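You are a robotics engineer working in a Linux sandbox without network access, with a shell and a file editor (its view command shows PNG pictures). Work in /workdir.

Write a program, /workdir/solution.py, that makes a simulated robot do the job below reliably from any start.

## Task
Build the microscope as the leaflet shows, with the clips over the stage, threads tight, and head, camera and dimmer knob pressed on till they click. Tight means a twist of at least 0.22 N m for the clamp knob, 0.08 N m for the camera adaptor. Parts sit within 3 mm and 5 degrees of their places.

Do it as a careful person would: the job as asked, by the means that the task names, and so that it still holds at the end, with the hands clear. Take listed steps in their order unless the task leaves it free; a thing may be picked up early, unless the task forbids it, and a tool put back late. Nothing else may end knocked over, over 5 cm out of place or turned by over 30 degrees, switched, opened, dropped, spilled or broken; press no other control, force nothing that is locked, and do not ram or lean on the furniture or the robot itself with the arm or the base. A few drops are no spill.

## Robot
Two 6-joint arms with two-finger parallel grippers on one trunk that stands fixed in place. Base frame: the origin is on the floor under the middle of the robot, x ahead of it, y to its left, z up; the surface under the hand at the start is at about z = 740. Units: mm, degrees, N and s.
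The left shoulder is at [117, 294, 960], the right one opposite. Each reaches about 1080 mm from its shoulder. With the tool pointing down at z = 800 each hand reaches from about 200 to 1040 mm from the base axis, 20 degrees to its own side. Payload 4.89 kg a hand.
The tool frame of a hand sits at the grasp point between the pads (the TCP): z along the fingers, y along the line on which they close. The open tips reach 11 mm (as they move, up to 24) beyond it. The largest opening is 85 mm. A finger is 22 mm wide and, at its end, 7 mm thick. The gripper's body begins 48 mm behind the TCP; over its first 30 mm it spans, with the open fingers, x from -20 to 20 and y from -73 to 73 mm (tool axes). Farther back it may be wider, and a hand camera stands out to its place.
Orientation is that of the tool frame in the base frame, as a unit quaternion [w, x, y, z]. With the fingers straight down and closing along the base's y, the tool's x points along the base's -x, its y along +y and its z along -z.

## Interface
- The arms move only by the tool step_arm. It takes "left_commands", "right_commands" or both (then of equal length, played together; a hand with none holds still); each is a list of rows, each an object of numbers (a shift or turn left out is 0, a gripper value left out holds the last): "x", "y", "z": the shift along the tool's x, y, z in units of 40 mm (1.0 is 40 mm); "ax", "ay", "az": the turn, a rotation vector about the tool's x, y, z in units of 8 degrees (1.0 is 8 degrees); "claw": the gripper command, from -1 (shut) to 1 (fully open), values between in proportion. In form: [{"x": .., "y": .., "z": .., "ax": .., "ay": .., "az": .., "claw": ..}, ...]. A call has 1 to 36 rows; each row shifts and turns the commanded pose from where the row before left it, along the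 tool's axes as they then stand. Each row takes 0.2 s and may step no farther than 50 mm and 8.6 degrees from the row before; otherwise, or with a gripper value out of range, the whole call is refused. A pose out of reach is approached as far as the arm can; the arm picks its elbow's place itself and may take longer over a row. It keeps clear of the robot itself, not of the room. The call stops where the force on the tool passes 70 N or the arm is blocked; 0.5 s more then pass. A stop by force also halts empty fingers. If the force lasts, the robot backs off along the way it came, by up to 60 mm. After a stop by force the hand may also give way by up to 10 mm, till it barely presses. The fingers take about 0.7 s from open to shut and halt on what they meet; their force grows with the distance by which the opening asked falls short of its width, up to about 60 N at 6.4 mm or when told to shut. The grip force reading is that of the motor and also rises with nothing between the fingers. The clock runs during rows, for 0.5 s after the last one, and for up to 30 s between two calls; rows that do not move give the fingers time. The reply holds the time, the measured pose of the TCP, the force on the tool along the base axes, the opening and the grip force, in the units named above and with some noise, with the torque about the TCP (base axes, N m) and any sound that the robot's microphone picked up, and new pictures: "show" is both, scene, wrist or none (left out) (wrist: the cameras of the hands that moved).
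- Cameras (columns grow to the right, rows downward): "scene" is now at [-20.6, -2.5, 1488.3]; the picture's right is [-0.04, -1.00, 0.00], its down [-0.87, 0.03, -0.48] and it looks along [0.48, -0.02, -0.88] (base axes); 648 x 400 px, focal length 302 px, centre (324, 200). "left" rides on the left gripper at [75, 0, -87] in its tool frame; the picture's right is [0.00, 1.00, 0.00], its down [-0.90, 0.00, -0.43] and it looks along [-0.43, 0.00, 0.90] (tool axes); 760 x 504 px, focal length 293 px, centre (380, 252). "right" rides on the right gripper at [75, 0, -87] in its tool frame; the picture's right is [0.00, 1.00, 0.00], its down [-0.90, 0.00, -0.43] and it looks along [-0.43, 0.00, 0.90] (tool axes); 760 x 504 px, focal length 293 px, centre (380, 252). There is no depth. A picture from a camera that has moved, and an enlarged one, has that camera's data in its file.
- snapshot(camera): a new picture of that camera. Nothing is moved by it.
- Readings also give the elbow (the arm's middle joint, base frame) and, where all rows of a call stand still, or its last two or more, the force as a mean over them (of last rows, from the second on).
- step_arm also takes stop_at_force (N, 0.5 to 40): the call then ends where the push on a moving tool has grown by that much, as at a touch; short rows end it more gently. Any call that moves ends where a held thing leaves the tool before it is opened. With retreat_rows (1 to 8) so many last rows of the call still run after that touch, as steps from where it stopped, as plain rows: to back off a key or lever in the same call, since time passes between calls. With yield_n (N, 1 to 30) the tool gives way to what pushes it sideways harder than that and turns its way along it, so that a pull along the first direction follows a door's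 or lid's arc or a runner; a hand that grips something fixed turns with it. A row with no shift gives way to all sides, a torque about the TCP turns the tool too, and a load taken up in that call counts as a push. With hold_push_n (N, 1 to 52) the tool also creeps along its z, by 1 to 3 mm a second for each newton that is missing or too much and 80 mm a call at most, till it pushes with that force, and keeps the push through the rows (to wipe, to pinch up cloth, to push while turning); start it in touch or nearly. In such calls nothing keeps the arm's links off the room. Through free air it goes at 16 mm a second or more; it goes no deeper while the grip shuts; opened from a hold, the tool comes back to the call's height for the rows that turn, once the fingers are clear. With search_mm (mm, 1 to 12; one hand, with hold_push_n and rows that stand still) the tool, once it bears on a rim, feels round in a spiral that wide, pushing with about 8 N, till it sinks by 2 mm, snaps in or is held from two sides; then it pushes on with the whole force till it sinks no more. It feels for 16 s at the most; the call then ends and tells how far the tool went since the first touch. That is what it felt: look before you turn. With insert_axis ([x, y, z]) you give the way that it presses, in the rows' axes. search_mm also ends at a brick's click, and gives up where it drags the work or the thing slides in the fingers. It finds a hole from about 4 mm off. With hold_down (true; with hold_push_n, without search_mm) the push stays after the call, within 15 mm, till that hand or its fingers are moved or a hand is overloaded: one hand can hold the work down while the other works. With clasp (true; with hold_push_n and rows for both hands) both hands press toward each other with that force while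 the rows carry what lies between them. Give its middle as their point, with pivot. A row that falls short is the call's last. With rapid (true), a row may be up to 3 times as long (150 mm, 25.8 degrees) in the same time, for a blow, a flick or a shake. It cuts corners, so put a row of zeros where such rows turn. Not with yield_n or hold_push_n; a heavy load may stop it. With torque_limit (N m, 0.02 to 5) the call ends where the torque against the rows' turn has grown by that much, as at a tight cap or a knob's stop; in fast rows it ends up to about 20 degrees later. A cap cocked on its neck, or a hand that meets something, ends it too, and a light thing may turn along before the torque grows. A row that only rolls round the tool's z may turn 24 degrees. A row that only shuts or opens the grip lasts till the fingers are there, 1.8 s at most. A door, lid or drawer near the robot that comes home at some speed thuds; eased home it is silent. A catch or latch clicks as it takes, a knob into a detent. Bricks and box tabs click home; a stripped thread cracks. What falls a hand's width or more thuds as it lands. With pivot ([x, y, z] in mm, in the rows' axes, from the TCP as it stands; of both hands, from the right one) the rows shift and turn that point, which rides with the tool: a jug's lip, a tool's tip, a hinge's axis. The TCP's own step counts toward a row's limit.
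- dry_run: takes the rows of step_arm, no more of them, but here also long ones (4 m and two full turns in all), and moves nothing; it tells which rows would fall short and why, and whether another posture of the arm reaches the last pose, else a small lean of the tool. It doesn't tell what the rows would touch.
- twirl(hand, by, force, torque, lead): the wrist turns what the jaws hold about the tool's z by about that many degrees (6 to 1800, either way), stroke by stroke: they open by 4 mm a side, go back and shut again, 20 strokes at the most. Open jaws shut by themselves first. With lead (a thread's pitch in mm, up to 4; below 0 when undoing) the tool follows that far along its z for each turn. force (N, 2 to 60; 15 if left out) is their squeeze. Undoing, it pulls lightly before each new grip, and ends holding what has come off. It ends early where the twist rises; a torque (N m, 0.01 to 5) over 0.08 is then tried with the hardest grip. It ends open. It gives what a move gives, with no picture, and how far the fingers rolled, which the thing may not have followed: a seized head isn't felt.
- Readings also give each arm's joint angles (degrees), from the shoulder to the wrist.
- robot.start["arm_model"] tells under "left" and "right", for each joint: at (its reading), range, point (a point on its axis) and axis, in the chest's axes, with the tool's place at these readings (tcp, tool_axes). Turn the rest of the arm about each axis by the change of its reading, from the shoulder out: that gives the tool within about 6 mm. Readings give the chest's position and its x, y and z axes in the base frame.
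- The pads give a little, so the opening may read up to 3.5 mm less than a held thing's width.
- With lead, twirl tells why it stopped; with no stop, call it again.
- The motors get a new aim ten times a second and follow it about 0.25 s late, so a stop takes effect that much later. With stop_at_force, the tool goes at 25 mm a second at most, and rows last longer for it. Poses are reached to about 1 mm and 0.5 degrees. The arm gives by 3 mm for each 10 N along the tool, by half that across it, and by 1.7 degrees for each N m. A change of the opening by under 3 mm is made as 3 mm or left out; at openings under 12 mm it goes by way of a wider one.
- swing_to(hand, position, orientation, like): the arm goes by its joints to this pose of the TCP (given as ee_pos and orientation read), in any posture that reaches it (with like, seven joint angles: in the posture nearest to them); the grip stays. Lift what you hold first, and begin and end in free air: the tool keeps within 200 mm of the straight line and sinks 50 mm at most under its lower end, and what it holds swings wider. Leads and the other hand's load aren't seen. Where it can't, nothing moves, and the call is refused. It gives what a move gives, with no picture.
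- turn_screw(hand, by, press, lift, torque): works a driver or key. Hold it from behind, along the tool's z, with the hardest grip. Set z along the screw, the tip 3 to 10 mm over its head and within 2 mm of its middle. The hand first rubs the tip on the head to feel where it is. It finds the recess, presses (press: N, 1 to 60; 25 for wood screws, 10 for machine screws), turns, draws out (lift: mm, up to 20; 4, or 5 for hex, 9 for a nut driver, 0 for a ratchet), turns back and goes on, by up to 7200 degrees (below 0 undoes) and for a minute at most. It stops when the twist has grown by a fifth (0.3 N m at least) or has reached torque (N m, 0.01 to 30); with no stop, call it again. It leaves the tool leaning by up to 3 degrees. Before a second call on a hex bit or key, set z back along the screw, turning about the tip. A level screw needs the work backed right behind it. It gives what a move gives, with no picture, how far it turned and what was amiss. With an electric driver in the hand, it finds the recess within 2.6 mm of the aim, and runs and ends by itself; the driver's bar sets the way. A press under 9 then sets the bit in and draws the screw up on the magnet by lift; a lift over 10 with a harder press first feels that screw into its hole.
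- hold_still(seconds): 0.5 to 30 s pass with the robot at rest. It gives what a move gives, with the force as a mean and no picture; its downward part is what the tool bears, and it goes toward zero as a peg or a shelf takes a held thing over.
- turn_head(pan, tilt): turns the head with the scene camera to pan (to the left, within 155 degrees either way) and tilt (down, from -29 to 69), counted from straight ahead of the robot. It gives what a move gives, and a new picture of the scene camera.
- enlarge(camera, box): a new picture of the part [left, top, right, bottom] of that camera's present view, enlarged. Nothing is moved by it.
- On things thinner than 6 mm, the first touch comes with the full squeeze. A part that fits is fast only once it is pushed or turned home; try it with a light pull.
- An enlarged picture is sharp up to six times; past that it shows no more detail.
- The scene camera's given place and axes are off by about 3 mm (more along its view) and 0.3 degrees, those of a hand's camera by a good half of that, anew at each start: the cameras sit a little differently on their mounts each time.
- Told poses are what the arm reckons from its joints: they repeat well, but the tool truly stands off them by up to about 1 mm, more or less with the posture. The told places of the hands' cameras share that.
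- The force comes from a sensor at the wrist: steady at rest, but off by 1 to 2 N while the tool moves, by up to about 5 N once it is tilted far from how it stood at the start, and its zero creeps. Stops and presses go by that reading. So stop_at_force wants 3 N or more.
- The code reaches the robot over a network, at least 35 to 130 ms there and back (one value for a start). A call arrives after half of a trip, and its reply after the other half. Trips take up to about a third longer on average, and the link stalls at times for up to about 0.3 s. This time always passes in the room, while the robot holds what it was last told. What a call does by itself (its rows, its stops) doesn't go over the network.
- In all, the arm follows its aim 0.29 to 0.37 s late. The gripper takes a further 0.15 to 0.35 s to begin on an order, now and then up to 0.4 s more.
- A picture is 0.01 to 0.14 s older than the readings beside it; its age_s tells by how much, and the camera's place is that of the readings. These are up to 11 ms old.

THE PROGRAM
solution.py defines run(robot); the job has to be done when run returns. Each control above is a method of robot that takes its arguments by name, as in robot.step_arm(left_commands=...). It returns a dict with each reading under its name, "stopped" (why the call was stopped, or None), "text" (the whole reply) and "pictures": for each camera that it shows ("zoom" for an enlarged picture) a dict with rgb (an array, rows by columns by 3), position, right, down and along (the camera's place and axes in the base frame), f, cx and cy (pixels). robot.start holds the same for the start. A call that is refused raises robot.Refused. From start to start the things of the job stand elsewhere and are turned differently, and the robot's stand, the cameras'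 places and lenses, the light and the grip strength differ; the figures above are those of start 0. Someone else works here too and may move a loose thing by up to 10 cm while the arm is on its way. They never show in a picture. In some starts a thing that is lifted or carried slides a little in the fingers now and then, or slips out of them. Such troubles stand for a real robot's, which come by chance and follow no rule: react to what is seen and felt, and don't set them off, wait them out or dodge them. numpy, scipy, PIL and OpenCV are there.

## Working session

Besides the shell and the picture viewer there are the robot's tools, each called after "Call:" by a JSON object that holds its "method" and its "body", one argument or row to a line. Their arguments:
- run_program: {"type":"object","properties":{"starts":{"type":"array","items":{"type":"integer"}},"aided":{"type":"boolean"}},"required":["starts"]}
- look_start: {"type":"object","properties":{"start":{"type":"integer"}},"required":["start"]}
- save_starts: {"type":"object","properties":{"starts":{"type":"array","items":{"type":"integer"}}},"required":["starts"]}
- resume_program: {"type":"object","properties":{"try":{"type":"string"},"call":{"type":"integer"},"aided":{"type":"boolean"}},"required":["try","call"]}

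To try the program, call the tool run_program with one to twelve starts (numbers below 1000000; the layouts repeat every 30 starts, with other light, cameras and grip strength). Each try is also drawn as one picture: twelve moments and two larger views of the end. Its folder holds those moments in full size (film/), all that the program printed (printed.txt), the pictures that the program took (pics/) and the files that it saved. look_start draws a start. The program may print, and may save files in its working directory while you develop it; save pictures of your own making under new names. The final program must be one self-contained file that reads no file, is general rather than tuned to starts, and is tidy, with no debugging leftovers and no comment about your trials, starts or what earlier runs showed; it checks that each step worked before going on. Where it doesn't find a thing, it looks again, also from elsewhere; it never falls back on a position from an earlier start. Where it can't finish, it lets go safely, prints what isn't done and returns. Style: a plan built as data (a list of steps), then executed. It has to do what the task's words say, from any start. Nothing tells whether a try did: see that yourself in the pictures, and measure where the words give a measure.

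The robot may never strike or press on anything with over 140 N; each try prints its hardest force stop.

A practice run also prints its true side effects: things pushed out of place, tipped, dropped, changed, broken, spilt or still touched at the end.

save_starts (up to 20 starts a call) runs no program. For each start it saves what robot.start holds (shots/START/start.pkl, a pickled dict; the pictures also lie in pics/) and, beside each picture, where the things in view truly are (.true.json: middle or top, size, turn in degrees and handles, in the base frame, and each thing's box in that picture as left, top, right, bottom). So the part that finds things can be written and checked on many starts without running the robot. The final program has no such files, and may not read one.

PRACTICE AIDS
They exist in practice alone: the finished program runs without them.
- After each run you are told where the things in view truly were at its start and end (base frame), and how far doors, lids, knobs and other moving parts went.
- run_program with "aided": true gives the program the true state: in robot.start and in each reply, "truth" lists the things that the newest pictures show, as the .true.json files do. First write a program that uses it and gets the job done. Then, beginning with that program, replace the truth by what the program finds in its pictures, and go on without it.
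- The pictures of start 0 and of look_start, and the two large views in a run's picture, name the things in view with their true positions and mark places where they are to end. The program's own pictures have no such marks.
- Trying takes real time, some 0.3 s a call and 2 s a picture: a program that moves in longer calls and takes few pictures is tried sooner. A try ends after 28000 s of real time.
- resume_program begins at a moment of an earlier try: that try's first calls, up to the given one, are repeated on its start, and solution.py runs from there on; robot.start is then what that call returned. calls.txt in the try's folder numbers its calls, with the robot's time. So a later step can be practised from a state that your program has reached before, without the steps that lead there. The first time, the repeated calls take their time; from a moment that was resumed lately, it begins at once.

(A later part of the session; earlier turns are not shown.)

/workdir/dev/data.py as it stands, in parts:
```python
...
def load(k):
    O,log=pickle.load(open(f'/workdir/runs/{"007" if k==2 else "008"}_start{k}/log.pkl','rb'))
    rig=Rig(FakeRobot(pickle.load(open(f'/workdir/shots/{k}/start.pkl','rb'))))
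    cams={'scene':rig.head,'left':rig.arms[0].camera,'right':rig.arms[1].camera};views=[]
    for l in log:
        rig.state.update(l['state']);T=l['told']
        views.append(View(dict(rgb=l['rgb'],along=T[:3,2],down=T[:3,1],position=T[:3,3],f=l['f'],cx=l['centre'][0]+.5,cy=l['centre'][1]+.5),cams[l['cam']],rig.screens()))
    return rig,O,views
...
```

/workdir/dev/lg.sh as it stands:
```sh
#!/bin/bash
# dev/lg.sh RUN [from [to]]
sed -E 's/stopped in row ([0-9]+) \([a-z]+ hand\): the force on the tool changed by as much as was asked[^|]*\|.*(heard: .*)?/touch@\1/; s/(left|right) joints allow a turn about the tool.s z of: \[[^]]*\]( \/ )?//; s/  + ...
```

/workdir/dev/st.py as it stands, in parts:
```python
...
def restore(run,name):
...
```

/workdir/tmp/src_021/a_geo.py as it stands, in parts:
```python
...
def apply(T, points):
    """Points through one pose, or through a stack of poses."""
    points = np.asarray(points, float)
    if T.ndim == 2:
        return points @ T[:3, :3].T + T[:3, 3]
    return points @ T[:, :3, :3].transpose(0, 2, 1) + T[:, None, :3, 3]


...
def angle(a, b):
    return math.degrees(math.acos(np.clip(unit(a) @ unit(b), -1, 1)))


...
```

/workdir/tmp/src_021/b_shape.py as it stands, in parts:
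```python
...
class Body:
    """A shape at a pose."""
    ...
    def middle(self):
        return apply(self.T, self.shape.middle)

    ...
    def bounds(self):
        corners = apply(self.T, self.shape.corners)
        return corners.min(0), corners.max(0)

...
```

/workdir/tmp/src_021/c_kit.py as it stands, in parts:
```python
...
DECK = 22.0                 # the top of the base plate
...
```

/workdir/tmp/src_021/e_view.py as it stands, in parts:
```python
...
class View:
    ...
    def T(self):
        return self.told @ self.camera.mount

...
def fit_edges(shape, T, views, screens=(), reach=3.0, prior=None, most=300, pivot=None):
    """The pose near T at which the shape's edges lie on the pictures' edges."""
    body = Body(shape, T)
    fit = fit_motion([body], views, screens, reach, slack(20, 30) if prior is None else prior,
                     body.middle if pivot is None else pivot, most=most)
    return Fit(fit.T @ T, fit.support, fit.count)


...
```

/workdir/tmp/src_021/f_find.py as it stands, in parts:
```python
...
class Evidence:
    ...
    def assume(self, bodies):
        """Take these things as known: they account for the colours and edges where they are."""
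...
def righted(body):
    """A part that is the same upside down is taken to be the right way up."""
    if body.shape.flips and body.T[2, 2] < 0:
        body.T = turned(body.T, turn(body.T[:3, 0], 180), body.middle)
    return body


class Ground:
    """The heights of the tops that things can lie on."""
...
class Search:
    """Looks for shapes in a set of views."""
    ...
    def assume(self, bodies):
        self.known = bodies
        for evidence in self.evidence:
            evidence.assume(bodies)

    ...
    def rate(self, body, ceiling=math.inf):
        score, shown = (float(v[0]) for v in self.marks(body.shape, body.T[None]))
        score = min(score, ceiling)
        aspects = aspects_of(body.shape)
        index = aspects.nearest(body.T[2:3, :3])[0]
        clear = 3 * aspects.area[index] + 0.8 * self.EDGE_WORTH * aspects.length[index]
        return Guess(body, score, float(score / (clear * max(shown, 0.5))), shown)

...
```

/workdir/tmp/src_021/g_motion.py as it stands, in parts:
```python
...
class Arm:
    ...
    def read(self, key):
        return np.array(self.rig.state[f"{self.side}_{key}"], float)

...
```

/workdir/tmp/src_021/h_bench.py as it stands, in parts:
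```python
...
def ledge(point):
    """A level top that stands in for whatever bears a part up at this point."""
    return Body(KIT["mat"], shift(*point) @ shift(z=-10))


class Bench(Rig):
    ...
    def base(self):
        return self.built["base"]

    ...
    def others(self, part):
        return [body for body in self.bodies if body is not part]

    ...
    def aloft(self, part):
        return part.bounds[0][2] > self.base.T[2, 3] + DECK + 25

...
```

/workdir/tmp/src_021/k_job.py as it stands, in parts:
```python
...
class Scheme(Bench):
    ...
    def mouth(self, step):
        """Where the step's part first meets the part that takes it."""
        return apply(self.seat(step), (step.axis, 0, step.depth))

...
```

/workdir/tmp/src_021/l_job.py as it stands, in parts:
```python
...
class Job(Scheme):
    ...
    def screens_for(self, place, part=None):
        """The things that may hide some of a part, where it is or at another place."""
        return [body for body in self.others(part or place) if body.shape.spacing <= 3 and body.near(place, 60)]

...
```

```bash
cd /workdir; sed -n '/^class Guess/,$p' src/f_find.py
```

```text
class Guess:
    body: Body
    score: float
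    merit: float        # the score for each view that shows it, against what a clear one gives
    views: float

    def clashes(self, body):
        """Whether it takes the body's room, or may be no more than one of the body's dark holes."""
        return self.body.overlaps(body) or self.merit < Search.SURE and body.encloses(self.body.middle)


class Search:
    """Looks for shapes in a set of views."""
    EDGE_WORTH = 22.0       # square millimetres of colour that a millimetre of edge is worth
    BELIED, POOR, FAIR, SURE = -0.2, 0.05, 0.2, 0.5      # merits

    def __init__(self, views, furniture):
        self.ground, self.evidence = Ground(furniture), []
        self.add(views)
        self.assume(furniture)

    def add(self, views):
        self.evidence += [Evidence(view, self.ground.level) for view in views]

    def assume(self, bodies):
        self.known = bodies
        for evidence in self.evidence:
            evidence.assume(bodies)

    def marks(self, shape, poses, samples=Aspects.SAMPLES):
        shown, colour, edges = sum(evidence.judge(aspects_of(shape), poses, samples) for evidence in self.evidence).T
        return colour + self.EDGE_WORTH * edges, shown

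    def rate(self, body, ceiling=math.inf):
        score, shown = (float(v[0]) for v in self.marks(body.shape, body.T[None]))
        score = min(score, ceiling)
        aspects = aspects_of(body.shape)
        index = aspects.nearest(body.T[2:3, :3])[0]
        clear = 3 * aspects.area[index] + 0.8 * self.EDGE_WORTH * aspects.length[index]
        return Guess(body, score, float(score / (clear * max(shown, 0.5))), shown)

    def spots(self, middle, within, count):
        """Places near the ground where something lies that isn't accounted for, the plainest first."""
        steps = np.arange(-within, within, 3.0)
        points = np.stack([*np.meshgrid(middle[0] + steps, middle[1] + steps), np.zeros((len(steps),) * 2)], -1)
        points[..., 2] = self.ground.under(points) + 6
        odd, shown = sum(np.array(evidence.oddness(points), np.float32) for evidence in self.evidence)
        odd = np.maximum(odd / (shown + 1.5) - 0.5, 0)
        odd = ndimage.gaussian_filter(0.2 * odd + ndimage.grey_opening(odd, 3), 2.0)      # thin lines count little
        peaks = (odd == ndimage.maximum_filter(odd, 9)) & (odd > 0.02)
        in_holes = np.any([body.encloses(points[peaks]) for body in self.known], 0)
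        return points[peaks][np.argsort(-odd[peaks] * np.where(in_holes, 0.1, 1))[:count]]

    def _seeds(self, materials, near, within):
        """For each material, an eye and a ray through a pixel that has its looks and isn't accounted for."""
        points = near + RNG.uniform(-within, within, (int(np.clip(10 * within ** 2, 0, 30000)), 3)) * (1, 1, 0)
        points[:, 2] = self.ground.under(points) + RNG.uniform(0, 30, len(points))
        sights = [evidence.cells(evidence.pixels(points)[0]) for evidence in self.evidence]
        eyes, rays = np.zeros((2, len(materials), 3))
        for material in set(materials):
            weights = [np.maximum(evidence.odds(cells, material) - 0.5, 0) ** 2 * inside + 1e-6 * inside + 1e-12
                       for evidence, (cells, inside) in zip(self.evidence, sights)]
            these = RNG.permutation(np.flatnonzero(materials == material))
            views, picks = np.divmod(spread(np.concatenate(weights), len(these), RNG), len(points))
            for k in set(views):
                eyes[these[views == k]] = self.evidence[k].view.eye
                rays[these[views == k]] = self.evidence[k].rays(sights[k][0][picks[views == k]])
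        return eyes, rays

    def _proposals(self, shape, count, near, within):
        """Poses at rest that put a piece of the shape on a pixel of that piece's colour."""
        poses = RNG.choice(shape.rests, count)
        poses[RNG.random(count) < (0.4 if shape.tips else 1)] = np.eye(4)
        spins = Rotation.from_rotvec(RNG.uniform(0, 2 * math.pi, (count, 1)) * Z)
        tilts = Rotation.from_rotvec(RNG.normal(0, 0.4, (count, 3)) * (RNG.random((count, 1)) < 0.4 * shape.tips))
        poses[:, :3, :3] = (tilts * spins).as_matrix() @ poses[:, :3, :3]
        aspects = aspects_of(shape)
        index, sample = aspects.nearest(poses[:, 2, :3]), RNG.integers(aspects.SAMPLES, size=count)
        offsets = (poses[:, :3, :3] @ aspects.points[index, :, 0, sample, None])[..., 0]
        eyes, rays = self._seeds(aspects.materials[index, sample], near, within)
        poses[:, 2, 3] = self.ground.level + 8 - (poses[:, 2, :3] @ shape.feet.T).min(1)
        for _ in range(2):
            along = (poses[:, 2, 3] + offsets[:, 2] - eyes[:, 2]) / np.minimum(rays[:, 2], -0.05)
            poses[:, :3, 3] = eyes + rays * along[:, None] - offsets
            poses[:, 2, 3] -= self.ground.float_of(shape, poses)
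        return poses

    def _vary(self, shape, poses, reach):
        """Poses near these: shifted, spun, rolled or tipped, and again about on the ground."""
        count = len(poses)
        size = reach * RNG.choice([0.3, 0.6, 1.2], (count, 1))
        tip, spin, roll, settle = (RNG.random((count, 4)) < (0.3 * shape.tips, 0.6, 0.2, 0.6)).T
        turns = RNG.normal(size=(count, 3)) * np.column_stack([tip, tip, spin])
        turns += RNG.normal(size=(count, 1)) * poses[:, :3, 2] * roll[:, None]
        R = Rotation.from_rotvec(1.5 * turns * size / shape.radius).as_matrix()
        middles = poses[:, :3, :3] @ shape.middle + poses[:, :3, 3]
        varied = poses.copy()
        varied[:, :3, :3] = R @ poses[:, :3, :3]
        varied[:, :3, 3] = middles + 0.7 * size * RNG.normal(size=(count, 3)) - varied[:, :3, :3] @ shape.middle
        afloat = self.ground.float_of(shape, varied)
        varied[:, 2, 3] -= np.where(settle, afloat, np.minimum(afloat + 6, 0))
        return varied

    def _distinct(self, shape, poses, scores, count):
        """The best poses, few at any one place."""
        middles = poses[:, :3, :3] @ shape.middle + poses[:, :3, 3]
        scores, chosen = scores.astype(float), []
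        for _ in range(count):
            best = int(np.argmax(scores))
            chosen.append(best)
            near = np.linalg.norm(middles - middles[best], axis=1) < 0.6 * shape.radius
            alike = near & (poses[:, :3, 2] @ poses[best, :3, 2] > 0.8) & (
                (shape.symmetry != 360) | (poses[:, :3, 0] @ poses[best, :3, 0] > 0.7))
            scores[near] -= 0.12 * np.abs(scores[near])
            scores[alike] = -1e12
        return poses[chosen]

    def climb(self, shape, poses, reaches, brood, samples=Aspects.SAMPLES):
        """Improve each pose by small chance steps; poses that float or stand on their heads count less."""
        for reach in reaches:
            broods = self._vary(shape, np.repeat(poses, brood, 0), reach).reshape(len(poses), brood, 4, 4)
            broods[:, 0] = poses
            flat = broods.reshape(-1, 4, 4)
            scores = self.marks(shape, flat, samples)[0]
            doubt = 0.015 * np.maximum(self.ground.float_of(shape, flat) - 1, 0) + 0.04 * (1 - flat[:, 2, 2]) ** 2
            scores = (scores - doubt * np.abs(scores)).reshape(len(poses), brood)
            poses = broods[np.arange(len(poses)), scores.argmax(1)]
        return poses, scores.max(1)

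    def guesses(self, shape, near, within):
        """Where the shape may be, the likeliest first."""
        wide = within > 60
        poses = self._proposals(shape, 3000 if wide else 2000, near, within)
        scores = self.marks(shape, poses, 16)[0]
        stride = 0.2 * shape.radius + 2
        for count, reaches, brood, samples in ((48 if wide else 30, np.geomspace(stride, 0.5 * stride, 4), 12, 24),
                                               (14 if wide else 10, np.geomspace(0.7 * stride, 2, 6), 16, 48),
                                               (5 if wide else 4, np.geomspace(3, 0.8, 8), 20, 80)):
            poses, scores = self.climb(shape, self._distinct(shape, poses, scores, count), reaches, brood, samples)
        return [self.rate(Body(shape, poses[k]), scores[k]) for k in np.argsort(-scores)]

    def rested(self, body):
        """The pose nearest to the body's own at which it would lie at rest on level ground."""
        rests = np.concatenate([np.eye(4)[None], body.shape.rests])
        rest = rests[np.argmax(rests[:, 2, :3] @ body.T[2, :3])]
        return turned(body.T, align(body.T[:3, :3] @ rest[2, :3], Z), body.middle)

    def polish(self, body):
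        """The best pose near the body's own, its quarter turns and its nearest rest."""
        shape, starts = body.shape, [body.T, self.rested(body)]
        if shape.symmetry == 360:
            starts += [body.T @ turn(Z, spin) for spin in (90, 180, 270)]
        poses, scores = self.climb(shape, np.array(starts * 2), np.geomspace(5, 2, 5), 16, 48)
        poses, scores = self.climb(shape, poses[np.argsort(-scores)[:3]], np.geomspace(3, 0.7, 9), 24)
        guess = self.rate(Body(shape, poses[scores.argmax()]), scores.max())
        if guess.merit < self.SURE:
            fit = fit_edges(shape, guess.body.T, [evidence.view for evidence in self.evidence], reach=3.5, most=80)
            guess = max(guess, self.rate(Body(shape, fit.T)), key=lambda guess: guess.score)
        return guess

    def rivals(self, body):
        """The different poses near the body's own that may be the true one, the likeliest first."""
        guesses, rivals = [self.polish(body)], []
        for _ in range(1 if guesses[0].merit > self.SURE else 3):
            guesses += self.guesses(body.shape, body.middle, 25)
        top = max(guess.score for guess in guesses)
        for guess in sorted(guesses, key=lambda guess: -guess.score):
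            rival = righted(guess.body)
            if guess.merit > self.POOR and guess.score > (0.7 if guess.merit > self.FAIR else 0.5) * top and not any(
                    np.all(np.less(body.shape.apart(rival.T, other.T), (3, 12))) for other in rivals):
                rivals.append(rival)
        return rivals

    def _settle(self, pool, wanted, known):
        """Take guesses from the pool, best first, each against what the earlier ones leave."""
        taken, wanted = [], list(wanted)
        while True:
            pool = [guess for guess in pool if guess.body.shape in wanted and guess.merit > self.POOR
                    and guess.views > 0.25 * min(len(self.evidence), 5)]
            if not pool:
                return taken
            best = max(pool, key=lambda guess: guess.score * min(guess.merit, 0.9))
            taken.append(self.polish(best.body))
            wanted.remove(best.body.shape)
            self.assume(known + [guess.body for guess in taken])
            pool = [guess if not guess.body.near(best.body, 30) else self.rate(guess.body, guess.score)
                    for guess in pool if guess is not best and not guess.clashes(best.body)]

    def find(self, shapes, known, middle, within):
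        """Guesses for as many of the shapes as show among the known things."""
        sure, doubtful = [], []
        for attempt in range(6):
            wanted = without(shapes, [guess.body.shape for guess in sure])
            bodies = known + [guess.body for guess in sure]
            self.assume(bodies)
            places = [(middle, within)] if attempt in (0, 3) or len(wanted) > 6 and attempt < 3 else [
                (spot, 25) for spot in self.spots(middle, within, len(wanted) + attempt)]
            pool = [self.rate(guess.body, guess.score) for guess in doubtful] + [
                guess for shape in dict.fromkeys(wanted) for place in places for guess in self.guesses(shape, *place)]
            taken = self._settle([guess for guess in pool if not any(map(guess.clashes, bodies))], wanted, bodies)
            missing = without(wanted, [guess.body.shape for guess in taken if guess.merit > self.SURE])
            largest = max([shape.areas.sum() for shape in missing], default=0)
            firm = [guess for guess in taken
                    if guess.merit > self.SURE and 2.2 * guess.body.shape.areas.sum() > largest]
            sure, doubtful = sure + firm, without(taken, firm)
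            fair = attempt >= 1 and len(wanted) <= 6 and all(guess.merit > self.FAIR for guess in taken)
            if len(taken) == len(wanted) and (fair or not doubtful):
                break
        return sure + doubtful
```

```bash
cd /workdir; cat dev/lib.py; cat dev/ed.py; cat dev/t11.py; grep -h " aloft " runs/01[7-9]*/log.txt runs/021*/log.txt | cut -c1-200 | head -40; grep -l " aloft " runs/*/log.txt
```

```text
import glob,pickle,json,time,sys,os
_src=''.join(open(f).read() for f in sorted(glob.glob('/workdir/src/*.py')))
open('/workdir/tmp/_all.py','w').write(_src)
exec(compile(_src,'/workdir/tmp/_all.py','exec'))
np.set_printoptions(precision=2,suppress=True,linewidth=170)
def overlay(view,bodies,screens=(),color=(255,0,255),most=900,gamma=.75,im=None):
    if im is None: im=(255*(view.rgb/255.)**gamma).astype('u1')
    for b in bodies:
        t=Trace(b,view,[s for s in screens if s is not b],1,most)
        if t.count:
            for p in view.project(apply(b.T,t.local))[0]:
                cv2.circle(im,(int(p[0]*16),int(p[1]*16)),14,color,-1,cv2.LINE_AA,4)
    return im
def sheet(ims,out,cols=4,sc=1.0):
    h=max(i.shape[0] for i in ims);w=max(i.shape[1] for i in ims)
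    ims=[np.pad(i,((0,h-i.shape[0]),(0,w-i.shape[1]),(0,0))) for i in ims]
    while len(ims)%cols: ims.append(ims[0]*0)
    im=np.vstack([np.hstack(ims[i:i+cols]) for i in range(0,len(ims),cols)])
    if sc!=1: im=cv2.resize(im,None,fx=sc,fy=sc,interpolation=cv2.INTER_AREA)
    cv2.imwrite(out,im[:,:,::-1])
def sub(f,a,b):
    f='/workdir/'+f;s=open(f).read();assert s.count(a)==1,(f,a,s.count(a));open(f,'w').write(s.replace(a,b))
def cut(f,a,z,b):
    """replace from the start of a up to the start of z"""
    f='/workdir/'+f;s=open(f).read();assert s.count(a)==1,(f,a,s.count(a));i=s.index(a);k=s.index(z,i+1) if z else len(s);open(f,'w').write(s[:i]+b+s[k:])
exec(open('/workdir/dev/st.py').read())
ims=[]
for a in sys.argv[1:]:
    run,n=a.split(':');n=int(n);run=f'0{run[:2]}_start{run[3:]}'
    for rep in range(3):
        job=restore(run,f'n{n:03d}');part=job.noted[0];shape=part.shape
        job.loose=[b for b in job.loose if not(b.shape is shape and np.linalg.norm(b.T[:3,3]-part.T[:3,3])<1)]+[part]
        N=[];job.note=lambda *w,**k:N.append(w);seen=job.recognise(part,job.views)
        print(a,seen,round(angle(part.T[:3,2],Z)),round(angle(part.T[:3,0],Z)),[np.round(w[1:],2).tolist() for w in N])
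    ims+=[overlay(v,[part],most=250)[60:444,130:630] for v in job.views[:2]]
sheet(ims,'/workdir/tmp/a.png',4,.76)
 717s aloft [] [46]
 928s aloft [] [52]
 1106s aloft [] [57]
 1794s aloft [] [77]
 2021s aloft [] [82]
 864s aloft [(array([585.,  22., 885.]), 0.59, 7918, 2.2), (array([585.,  22., 887.]), 0.63, 6854, 2.0), (array([585.,  22., 885.]), 0.57, 6096, 2.1), (array([585.,  23., 882.]), 0.44, 5952, 2.3)] [52
 1520s aloft [(array([529.,  26., 954.]), 0.36, 6344, 4.0), (array([529.,  26., 953.]), 0.27, 4720, 4.0)] [77]
 2119s aloft [(array([ 565.,   26., 1007.]), 0.34, 4391, 3.0)] [113]
 2314s aloft [] [127]
 2453s aloft [] [128]
 2588s aloft [] [129]
 2855s aloft [] [130]
 2993s aloft [] [131]
 3130s aloft [] [132]
 3250s aloft [] [135]
 232s aloft [] [5]
 558s aloft [] [17]
 2087s aloft [] [124]
 2458s aloft [(array([486.,  66., 996.]), 0.32, 5865, 4.0)] [135]
 2523s aloft [(array([487.,  67., 996.]), 0.21, 4651, 4.0), (array([507.,  57., 975.]), 0.21, 3144, 3.4)] [141]
 2614s aloft [(array([508.,  57., 975.]), 0.22, 2399, 2.4)] [148]
 2724s aloft [(array([488.,  70., 996.]), 0.22, 4204, 4.0)] [156]
 2884s aloft [(array([500.,  54., 945.]), 0.23, 1356, 1.3), (array([500.,  52., 945.]), 0.21, 1236, 1.3)] [167]
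runs/019_start35/log.txt
runs/019_start44/log.txt
runs/021_start70/log.txt
runs/021_start71/log.txt
```

```bash
cd /workdir; cat > dev/t12.py <<'E'
exec(open('/workdir/dev/st.py').read())
import re
cases=[]
for run in sys.argv[1:]:
    for l in open(f'/workdir/runs/{run}/log.txt'):
        m=re.search(r' aloft .*\[(\d+)\]$',l)
        if m: cases.append((run,int(m.group(1))))
for run,n in cases:
    P=pickle.load(open(f'/workdir/runs/{run}/n{n:03d}.pkl','rb'));job=restore(run,f'n{n:03d}');shape=job.todo[0].shape
    parts=[b for b in job.loose if b.shape is shape];part=min(parts,key=lambda b:np.linalg.norm((b.middle-job.mouth(job.todo[0]))[:2])) if parts else Body(shape,job.base.T)
    true=[(t['centre'],t.get('tilt')) for t in P['truth'] or [] if t['name']==shape.name and 'centre' in t and t['centre'][2]>790]
    views=job.views;t0=time.process_time()
    top = max(body.bounds[1][2] for body in job.built.values())
    near = np.append(apply(job.base.T, (35, 0, 0))[:2], top - 40)
    search, guesses = Search(views, [ledge(near)]), []
    search.assume(job.others(part))
    for height in np.arange(top, job.base.T[2, 3] + DECK + 25, -14):
        search.ground = Ground([ledge((*near[:2], height))])
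        guesses += search.guesses(part.shape, near, 90)[:2]
    t1=time.process_time()
    guesses=sorted([g for g in guesses if g.merit>0.02 and g.views>1.2 and job.aloft(g.body)],key=lambda g:-g.score)[:8]
    print(run,n,shape.name,true,f'{t1-t0:.0f}s')
    for g in guesses:
        f=fit_edges(shape,righted(g.body).T,views,job.screens_for(g.body,part),4.0);b=Body(shape,f.T);r=search.rate(b)
        print('    ',g.body.middle.round(),round(g.merit,2),round(g.score),'ov',any(map(g.body.overlaps,job.built.values())),'->',b.middle.round(),round(angle(f.T[:3,2],Z)),'sup',round(f.support,2),f.count,'mer',round(r.merit,2),'ov',any(map(b.overlaps,job.built.values())))
E
(OMP_NUM_THREADS=1 python dev/t12.py 021_start71 > tmp/o1.txt 2>&1 & OMP_NUM_THREADS=1 python dev/t12.py 019_start35 021_start70 > tmp/o2.txt 2>&1; wait); cat tmp/o1.txt; head -70 tmp/o2.txt; grep -n "def overlaps" -A12 src/b_shape.py
```

```text
021_start71 124 eye cup [([493.0, 66.0, 986.0], 24)] 3s
     [494.  67. 986.] 0.2 4185 ov False -> [494.  67. 986.] 24 sup 0.56 1087 mer 0.23 ov False
     [494.  66. 989.] 0.09 1719 ov False -> [495.  66. 990.] 153 sup 0.31 1060 mer 0.1 ov False
     [495.  67. 992.] 0.04 705 ov False -> [495.  66. 992.] 177 sup 0.21 1060 mer 0.02 ov False
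     [496.  64. 991.] 0.02 366 ov False -> [498.  64. 992.] 14 sup 0.22 994 mer -0.06 ov False
021_start71 135 eye cup [([507.0, 57.0, 976.0], 91), ([486.0, 66.0, 996.0], 18)] 3s
     [487.  66. 997.] 0.28 5694 ov False -> [487.  66. 996.] 18 sup 0.57 1045 mer 0.3 ov False
     [507.  57. 974.] 0.2 3122 ov False -> [507.  58. 975.] 92 sup 0.46 761 mer 0.21 ov False
     [486.  66. 996.] 0.15 3051 ov False -> [486.  67. 996.] 163 sup 0.31 1006 mer 0.16 ov False
     [508.  57. 973.] 0.12 1878 ov False -> [507.  57. 974.] 91 sup 0.28 756 mer 0.08 ov False
     [495.  58. 965.] 0.1 1052 ov True -> [498.  55. 965.] 85 sup 0.16 563 mer 0.06 ov False
     [496.  59. 961.] 0.07 669 ov True -> [496.  59. 962.] 100 sup 0.11 447 mer 0.03 ov True
     [500.  57. 981.] 0.04 511 ov False -> [501.  55. 982.] 88 sup 0.08 760 mer 0.01 ov False
     [508.  56. 986.] 0.03 499 ov False -> [507.  56. 983.] 95 sup 0.22 709 mer 0.04 ov False
021_start71 141 eye cup [([507.0, 57.0, 975.0], 93), ([486.0, 66.0, 996.0], 19)] 3s
     [487.  67. 996.] 0.29 6035 ov False -> [487.  67. 996.] 18 sup 0.58 1037 mer 0.31 ov False
     [487.  67. 996.] 0.15 3062 ov False -> [486.  68. 996.] 161 sup 0.32 1002 mer 0.15 ov False
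     [509.  57. 975.] 0.19 2841 ov False -> [508.  57. 975.] 94 sup 0.48 726 mer 0.22 ov False
     [503.  60. 974.] 0.06 1104 ov False -> [504.  60. 974.] 57 sup 0.12 703 mer 0.04 ov False
     [499.  54. 962.] 0.11 975 ov False -> [498.  55. 965.] 94 sup 0.16 490 mer 0.09 ov False
     [ 487.   66. 1003.] 0.06 962 ov False -> [ 486.   67. 1001.] 175 sup 0.17 1094 mer 0.05 ov False
     [509.  41. 959.] 0.1 960 ov False -> [509.  39. 960.] 94 sup 0.22 435 mer 0.01 ov False
     [508.  56. 985.] 0.05 852 ov False -> [508.  57. 980.] 93 sup 0.28 731 mer 0.14 ov False
021_start71 148 eye cup [([507.0, 57.0, 976.0], 90), ([488.0, 69.0, 996.0], 20)] 3s
     [488.  70. 996.] 0.25 5067 ov False -> [488.  70. 996.] 20 sup 0.5 1007 mer 0.25 ov False
     [488.  70. 996.] 0.12 2204 ov False -> [488.  70. 996.] 159 sup 0.28 981 mer 0.15 ov False
     [508.  54. 974.] 0.13 1439 ov False -> [509.  54. 976.] 83 sup 0.19 606 mer 0.11 ov False
     [504.  51. 984.] 0.07 984 ov False -> [504.  51. 983.] 85 sup 0.2 696 mer 0.08 ov False
     [503.  59. 974.] 0.07 839 ov False -> [504.  59. 974.] 94 sup 0.12 662 mer 0.08 ov False
     [ 491.   70. 1001.] 0.04 642 ov False -> [488.  70. 998.] 170 sup 0.21 1030 mer 0.1 ov False
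     [ 488.   71. 1001.] 0.04 590 ov False -> [488.  70. 996.] 19 sup 0.49 1024 mer 0.27 ov False
     [503.  58. 981.] 0.05 544 ov False -> [504.  58. 976.] 83 sup 0.11 703 mer 0.02 ov False
021_start71 156 eye cup [([508.0, 57.0, 976.0], 91), ([487.0, 69.0, 995.0], 20)] 3s
     [488.  70. 996.] 0.19 3843 ov False -> [488.  70. 995.] 20 sup 0.52 964 mer 0.24 ov False
     [508.  58. 975.] 0.18 2429 ov False -> [508.  57. 975.] 91 sup 0.48 614 mer 0.2 ov False
     [487.  71. 992.] 0.09 2013 ov False -> [488.  70. 995.] 20 sup 0.52 965 mer 0.24 ov False
     [507.  57. 973.] 0.13 1829 ov False -> [508.  57. 974.] 90 sup 0.37 673 mer 0.14 ov False
     [486.  71. 991.] 0.07 1611 ov False -> [488.  70. 995.] 20 sup 0.51 978 mer 0.22 ov False
     [487.  70. 998.] 0.06 1306 ov False -> [487.  69. 999.] 150 sup 0.23 882 mer 0.04 ov False
     [ 487.   68. 1013.] 0.03 746 ov False -> [ 487.   68. 1013.] 138 sup 0.31 889 mer -0.0 ov False
     [510.  45. 959.] 0.1 659 ov False -> [513.  45. 964.] 96 sup 0.09 344 mer -0.08 ov False
021_start71 167 eye cup [([509.0, 53.0, 955.0], 87), ([490.0, 68.0, 982.0], 1)] 3s
     [510.  54. 956.] 0.18 2024 ov False -> [509.  53. 955.] 87 sup 0.45 408 mer 0.26 ov False
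     [503.  49. 945.] 0.19 1175 ov False -> [508.  49. 948.] 108 sup 0.14 389 mer 0.04 ov False
     [509.  53. 959.] 0.09 861 ov False -> [509.  54. 954.] 97 sup 0.33 485 mer 0.12 ov False
     [513.  49. 960.] 0.05 315 ov False -> [514.  48. 961.] 11 sup 0.12 435 mer -0.01 ov False
019_start35 46 stage clip [] 2s
019_start35 52 stage clip [] 2s
019_start35 57 stage clip [] 2s
019_start35 77 stage clip [] 2s
019_start35 82 stage clip [] 2s
021_start70 5 dimmer knob [] 2s
021_start70 17 dimmer knob [] 2s
317:    def overlaps(self, other):
318-        """Whether the two take the same room."""
319-        if max(self.shape.spacing, other.shape.spacing) > 3 or not self.near(other):
320-            return False
321-        small, large = sorted((self, other), key=lambda body: body.shape.radius)
322-        return (large.distance(small.skin) < 0.5).mean() > 0.35
323-
324-
325-def clearance(points, radii, bodies, far=30.0):
326-    """For each set of balls (sets x balls x 3), its distance from the bodies, up to far."""
327-    least = np.full(len(points), far)
328-    radii = np.broadcast_to(radii, points.shape[1])
329-    reach = far + radii.max()
```

```bash
cd /workdir; for r in 021_start70 021_start73 021_start76; do echo "--- $r"; bash dev/lg.sh $r | grep -B9 -A9 "TROUBLE it doesn" | grep -v "line up\|track" | cut -c1-170; done; grep -h " review " runs/021*/log.txt | awk '{gsub(/[\[\]]/,""); m=0; for(i=3;i<=6;i++) if($i>m) m=$i; printf "%s ", m}' | tr ' ' '\n' | sort -n | tr '\n' ' '; grep -c thud runs/021*/log.txt
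```

```text
--- 021_start70
 1166s review [0.33 0.34 0.02 0. ] 88.70 [49]
 1166s move left w 14.40 open 28.40 cost 5.72 slants [0. 0.] tip [ 0. 0. 25.3] cam -93 to [421. 25. 758.] 0
 1174s hover 0.41 [-0.76 -0.23 0.34] 0.41 ERR [-0.2 -0.6 0. ] tilt 0 0 yaw -0.90 [50]
 1180s grip 13.90 14.40 29.5 [0.3 0. 0.4]
 # 530 step_arm | left hand out of reach, approached as far as the arm can: row 5 (row 5: joint 6 at its end (1 is at the shoulder); short by 1.0 mm and 6.0 degrees)
 1187s check [0.3, 0.28, 0.16, 0.11] 212 [-0.39 -0.21 0.13] [ 0.1 -0.46 2.55] lean 0.30 1.90 ERR [-0.7 0.2 -0.2] tilt 0 0 yaw 0.50 [51]
 1187s colours 0.10 0.13
 1187s TROUBLE it doesn't show which way the right stage clip points
 1200s check [0.38, 0.32, 0.3, 0.15] 243 [-0.35 -0.31 0.07] [ 0.16 -0.46 -1.92] lean 0.38 0.76 ERR [-0.6 0.1 -0.3] tilt 0 0 yaw -1.40 [52]
 1200s colours 0.01 0.07
 1210s review [0.43 0.43 0.01 0.02] 67.55 [53]
 1210s move left w 14.40 open 28.40 cost 5.42 slants [0. 0.] tip [ 0. 0. 25.3] cam 87 to [420. 25. 758.] 0
 1215s hover 0.37 [-0.36 -0.12 -0.13] 0.07 ERR [-0.4 0.3 -0.5] tilt 0 0 yaw 1.30 [54]
--- 021_start73
 477s review [0.35 0.36 0.01 0.01] 103.57 [18]
 477s move left w 14.40 open 28.40 cost 5.37 slants [0. 0.] tip [ 0. 0. 25.3] cam -86 to [520. 73. 757.] 0
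 487s hover 0.50 [ 0.18 1.11 -0.25] 0.45 ERR [ 0. -0.7 -1.3] tilt 0 0 yaw -1.00 [19]
 493s grip 14.00 14.40 37.8 [-1.4 2.8 1. ]
 # 214 step_arm | left hand out of reach, approached as far as the arm can: row 7 (row 7: joint 6 at its end (1 is at the shoulder); short by 1.0 mm and 5.0 degrees)
 501s check [0.43, 0.43, 0.18, 0.17] 242 [-0.2 0.01 0.44] [-0.13 -0.11 -2.84] lean 0.43 0.94 ERR [-0.2 -1.5 -0.7] tilt 0 0 yaw -1.50 [20]
 501s colours 0.07 0.44
 501s TROUBLE it doesn't show which way the left stage clip points
 516s check [0.47, 0.45, 0.4, 0.18] 242 [-0.21 0.03 0.09] [-0.19 -0.09 -0.09] lean 0.48 0.91 ERR [-0.2 -1.7 -1. ] tilt 0 0 yaw -1.50 [21]
 516s colours 0.01 0.09
 523s review [0.52 0.53 0.03 0.02] 65.06 [22]
 523s move left w 14.40 open 28.40 cost 5.24 slants [0. 0.] tip [ 0. 0. 25.3] cam 94 to [520. 75. 757.] 0
 528s hover 0.30 [ 0.12 -0.23 0.04] 0.37 ERR [ 0.4 -2. -1. ] tilt 0 0 yaw -1.10 [23]
--- 021_start76
 382s review [0.54 0.49 0.02 0.04] 102.95 [18]
 382s move left w 14.40 open 28.40 cost 5.57 slants [0. 0.] tip [ 0. 0. 25.3] cam -86 to [419. 24. 757.] 0
 386s hover 0.48 [ 0.03 1.2 -0.17] 1.35 ERR [-0.4 1.1 -1.2] tilt 1 0 yaw -0.30 [19]
 392s grip 14.00 14.40 30.9 [-0.2 -0.7 0.7]
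 # 204 step_arm | left hand out of reach, approached as far as the arm can: row 8 (row 8: joint 6 at its end (1 is at the shoulder); short by 1.0 mm and 4.0 degrees)
 400s check [0.42, 0.41, 0.19, 0.14] 241 [ 0.03 -0.1 0.14] [-0.04 0.03 -2.22] lean 0.41 0.84 ERR [-0.7 0.2 -0.9] tilt 0 0 yaw -1.20 [20]
 400s colours 0.18 0.14
 400s TROUBLE it doesn't show which way the left stage clip points
 412s check [0.45, 0.42, 0.29, 0.14] 242 [-0.01 -0.06 -0.4 ] [-0.01 0.02 -0.01] lean 0.45 0.56 ERR [-0.7 0.3 -1.5] tilt 0 0 yaw -1.20 [21]
 412s colours 0.00 -0.40
 418s review [0.47 0.47 0.04 0.06] 56.66 [22]
 418s move left w 14.40 open 28.40 cost 5.39 slants [0. 0.] tip [ 0. 0. 25.3] cam 93 to [421. 24. 757.] 0
 423s hover 0.23 [0.2 0.08 0.09] 0.35 ERR [-0.3 0.3 -1. ] tilt 0 0 yaw -1.00 [23]
0.25 0.28 0.3 0.31 0.34 0.36 0.37 0.38 0.41 0.41 0.41 0.41 0.43 0.43 0.43 0.43 0.44 0.44 0.44 0.45 0.45 0.45 0.45 0.45 0.46 0.46 0.46 0.46 0.47 0.47 0.47 0.47 0.47 0.47 0.47 0.48 0.48 0.49 0.49 0.5 0.5 0.5 0.51 0.51 0.53 0.54 0.54 0.6 runs/021_start70/log.txt:0
runs/021_start71/log.txt:2
runs/021_start73/log.txt:0
runs/021_start75/log.txt:0
runs/021_start76/log.txt:1
runs/021_start79/log.txt:0
```

```bash
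cd /workdir; sed -n '/^class Chain/,$p' src/d_arm.py | head -75; bash dev/tx.sh 021_start73 left 212 222 | cut -c1-330; grep -A12 "^#214 " runs/021_start73/texts.txt | grep "joint angles"
```

```text
class Chain:
    """The six joints of an arm, from the robot's own account of them."""
    FOLDED = 146.0      # the elbow's angle beyond which the arm comes too near itself

    def __init__(self, model, chest):
        self.moving = [i for i, axis in enumerate(model["axis"]) if any(axis)]
        self.rest, self.limits = (np.array(model[key], float)[self.moving] for key in ("at", "range"))
        self.limits[2, 1] = self.FOLDED
        self.limits[4] = 20, 160
        self.points = p = apply(chest, np.array(model["point"])[self.moving])
        self.axes = a = unit(np.array(model["axis"])[self.moving] @ chest[:3, :3].T)
        self.tool = chest @ frame(model["tool_axes"][2], model["tool_axes"][1], model["tcp"])
        inward, down = unit(p[1] - p[0]), self.tool[:3, 2]
        elbow = p[2] + ((p[1] - p[2]) @ inward) * inward
        wrist = p[5] - 100 * down
        links = [(0, p[0] - 165 * Z, p[0] + 65 * Z, 62), (0, p[0], p[1] + 70 * inward, 62),
                 (1, p[1], elbow, 56), (1, p[2] - 55 * inward, elbow + 70 * inward, 62),
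                 (2, p[2], p[3], 42), (2, p[3] - 62 * inward, p[3] + 70 * inward, 42),
                 (3, p[4] - 55 * unit(wrist - p[4]), wrist, 42), (4, wrist - 55 * down, p[5], 42)]
        self.links = [(joint, Shape("link", [disc(r, 0, np.linalg.norm(end - start), OTHER, 8)], spacing=25),
                       moved(align(Z, end - start), start)) for joint, start, end, r in links]
        balls = []
        for joint, start, end, r in links:
            inset = 0.5 * r * unit(end - start)
            count = math.ceil(np.linalg.norm(end - start) / r) + 1
            balls += [(joint, *centre, r + 3) for centre in np.linspace(start + inset, end - inset, count)]
        balls = np.array(balls)
        self.ball_joints, self.ball_centres, self.ball_radii = balls[:, 0].astype(int), balls[:, 1:4], balls[:, 4]
        self.berths = np.array([10, 10, 35, 25, 12])[self.ball_joints]      # what each link keeps from things

    def frames(self, q):
        """For each set of joint angles, how each link has moved from the rest posture."""
        F = np.zeros((len(q), 6, 4, 4))
        turns = Rotation.from_rotvec(((q - self.rest)[..., None] * self.axes).reshape(-1, 3), degrees=True)
        F[..., :3, :3] = turns.as_matrix().reshape(-1, 6, 3, 3)
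        F[..., :3, 3] = self.points - (F[..., :3, :3] @ self.points[..., None])[..., 0]
        F[..., 3, 3] = 1
        for k in range(1, 6):
            F[:, k] = F[:, k - 1] @ F[:, k]
        return F

    def forward(self, q):
        return self.frames(q)[:, 5] @ self.tool

    def _guess(self, poses):
        q = np.tile([self.rest[0], 10.0, 110.0, 120.0, 90.0, 0.0], (len(poses), 1))
        now, wanted = (apply(T, [[0, 0, -240]])[:, 0] - self.points[0] for T in (self.forward(q), poses))
        swing = np.degrees(np.arctan2(wanted[:, 1], wanted[:, 0]) - np.arctan2(now[:, 1], now[:, 0]))
        q[:, 0] += wrap(swing) * self.axes[0, 2]
        R = self.forward(q)[:, :3, :3].transpose(0, 2, 1) @ poses[:, :3, :3]
        roll = np.degrees(np.arctan2(R[:, 1, 0] - R[:, 0, 1], R[:, 0, 0] + R[:, 1, 1]))
        q[:, 5] = roll * np.sign(self.axes[5] @ self.tool[:3, 2])
        return q

    def solve(self, poses, spare=3.0):
        """Joint angles (elbow up, wrist down) for tool poses, and whether they are within limits."""
        q = self._guess(poses)
        for _ in range(14):
            F = self.frames(q)
            T = F[:, 5] @ self.tool
            miss = np.concatenate([poses[:, :3, 3] - T[:, :3, 3], 300 * np.radians(
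                rotvec(poses[:, :3, :3] @ T[:, :3, :3].transpose(0, 2, 1)))], 1)
            if np.abs(miss).max() < 0.01:
                break
            axes = (F[..., :3, :3] @ self.axes[..., None])[..., 0]
            points = (F[..., :3, :3] @ self.points[..., None])[..., 0] + F[..., :3, 3]
            J = np.concatenate([np.cross(axes, T[:, None, :3, 3] - points), 300 * axes], 2)
            step = np.degrees(np.linalg.solve(J @ J.transpose(0, 2, 1) + 20 * np.eye(6), J @ miss[..., None]))[..., 0]
            q = q + step * np.minimum(1, 25 / (np.abs(step).max(1, keepdims=True) + 1e-9))
        q[:, 5] = wrap(q[:, 5])
        within = ((q > self.limits[:, 0] + spare) & (q < self.limits[:, 1] - spare)).all(1)
        return q, within & (np.abs(miss).max(1) < 0.5)

    def balls(self, q):
        F = self.frames(q)[:, self.ball_joints]
#212 step_arm {} t: 492.7 ee_pos: [519.3, 74.3, 805.6] orientation: [0.001, 0.989, 0.145, 0.003] force: [-1.4, 2.8, 1.0] mean force: [-1.05, 1.52, 1.07] moment: [0.23, -0.08, -0.03] opening: 14.0 gripper_force: 37.8
#213 step_arm {'stop_at_force': 8} t: 493.7 ee_pos: [519.5, 74.3, 808.2] orientation: [0.001, 0.989, 0.145, 0.003] force: [-0.5, 2.6, -1.0] moment: [0.29, -0.01, -0.04] opening: 14.0 gripper_force: 37.3
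#214 step_arm {} t: 495.9 ee_pos: [519.5, 74.5, 808.6] orientation: [0.0, 0.987, -0.164, -0.001] force: [-0.8, 5.7, 1.3] moment: [0.37, -0.03, -0.05] opening: 14.0 gripper_force: 38.0 left hand out of reach, approached as far as the arm can: row 7 (row 7: joint 6 at its end (1 is at the shoulder); short by 1.0 mm and 5.0 degrees
#215 step_arm {'stop_at_force': 8} t: 497.5 ee_pos: [520.5, 74.7, 805.8] orientation: [0.003, 0.987, -0.163, 0.002] force: [-0.5, 3.0, -0.5] moment: [0.16, -0.2, -0.03] opening: 14.0 gripper_force: 37.6 stopped in row 4 (left hand): the force on the tool changed by as much as was asked; the commanded pose now lies on the row's l
#216 step_arm {} t: 499.5 ee_pos: [520.5, 74.7, 805.9] orientation: [0.003, 0.987, -0.163, 0.002] force: [-0.5, -0.6, 0.5] mean force: [-0.49, -0.28, 0.52] moment: [0.11, -0.1, -0.02] opening: 20.5 gripper_force: 0.1
#217 step_arm {} t: 501.1 ee_pos: [519.2, 72.7, 851.4] orientation: [0.003, 0.987, -0.163, 0.002] force: [-0.3, -0.2, 0.3] moment: [0.04, -0.05, -0.05] opening: 20.5 gripper_force: 0.0
#220 step_arm {} t: 515.8 ee_pos: [519.6, 72.7, 895.9] orientation: [0.003, 0.987, -0.163, 0.002] force: [-0.1, -0.6, 0.5] moment: [0.08, -0.02, -0.04] opening: 20.5 gripper_force: 0.0 
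left_joint angles: [23.5, 27.1, 0.0, 110.1, 137.1, 90.0, -175.3]
```

```bash
cd /workdir; grep -h -B3 "TROUBLE the fingers did not close" runs/019*/log.txt runs/021*/log.txt | cut -c1-200 | grep -v hover; grep -h " grip [0-9.]* 35 " runs/019*/log.txt runs/021*/log.txt | awk '{printf "%s/%s ", $3,$5}'; echo; grep -c "TROUBLE" runs/021*/log.txt; grep -h TROUBLE runs/021*/log.txt | sed -E 's/^ [0-9]+s //' | sort | uniq -c | sort -rn
```

```text
 156s move right w 20 open 34.00 cost 5.56 slants [0. 0.] tip [0.  0.  3.5] cam 11 to [490. -24. 771.] 0
 168s grip 12.00 20 0.0 [ 1.1 -0.2  0.3]
 170s TROUBLE the fingers did not close on the dimmer knob as expected
--
 1799s move right w 35 open 49.00 cost 6.35 slants [15. 15.] tip [-1.1 -1.   6.6] cam -77 to [477.  10. 973.] 0
 1808s grip 27.50 35 7.0 [ 0.1 -2.8  3. ]
 1810s TROUBLE the fingers did not close on the eye cup as expected
--
 1817s move right w 35 open 49.00 cost 6.39 slants [15. 15.] tip [-0.9 -1.2  6.6] cam 100 to [477.  10. 973.] 0
 1831s grip 27.50 35 7.2 [-0.2 -2.9  2. ]
 1833s TROUBLE the fingers did not close on the eye cup as expected
--
 2508s move left w 35 open 49.00 cost 7.93 slants [15. 15.] tip [-1.5  0.3  6.6] cam -164 to [376.  42. 973.] 0
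 2530s grip 32.80 35 0.0 [ 0.2 -1.   0.2]
 2532s TROUBLE the fingers did not close on the eye cup as expected
--
   # 1171 step_arm | stopped in row 3 (left hand): the held thing left the tool; the commanded pose is now the measured one
 2647s grip 32.00 35 0.1 [ 0.4  0.2 -0.3]
 2648s TROUBLE the fingers did not close on the eye cup as expected
30.40/5.0 30.40/5.5 30.00/12.7 30.00/4.6 28.50/7.4 30.40/5.0 30.10/4.4 30.10/4.5 30.40/4.4 30.40/4.7 30.40/4.7 27.50/7.0 27.50/7.2 29.90/3.9 29.70/4.3 29.90/9.8 30.40/4.1 32.80/0.0 30.40/4.2 30.00/5.4 30.00/3.9 30.00/5.6 30.40/3.3 30.00/4.5 32.00/0.1 30.00/3.3 30.00/5.5 30.00/5.4 29.60/4.0 30.00/4.3 29.50/3.7 30.00/4.0 28.10/8.2 35.30/38.2 30.10/4.3 30.40/4.5 30.00/4.5 30.50/3.5 29.10/4.9 30.00/4.2 30.00/4.4 
runs/021_start70/log.txt:5
runs/021_start71/log.txt:10
runs/021_start73/log.txt:1
runs/021_start75/log.txt:4
runs/021_start76/log.txt:5
runs/021_start79/log.txt:2
      4 TROUBLE the camera slipped out of the left hand
      3 TROUBLE the eye cup slipped out of the right hand
      3 TROUBLE the eye cup slipped out of the left hand
      2 TROUBLE there is no room to take the dimmer knob
      2 TROUBLE the stage plate slipped out of the left hand
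      2 TROUBLE the fingers did not close on the eye cup as expected
      2 TROUBLE the camera adaptor slipped out of the right hand
      2 TROUBLE it doesn't show which way the left stage clip points
      1 TROUBLE the zoom body slipped out of the right hand
      1 TROUBLE the stage clip slipped out of the right hand
      1 TROUBLE the long spacer is no longer where it was
      1 TROUBLE the left eye cup would not go in
      1 TROUBLE the fingers met something on their way to the dimmer knob
      1 TROUBLE the camera slipped out of the right hand
      1 TROUBLE it doesn't show which way the right stage clip points
```

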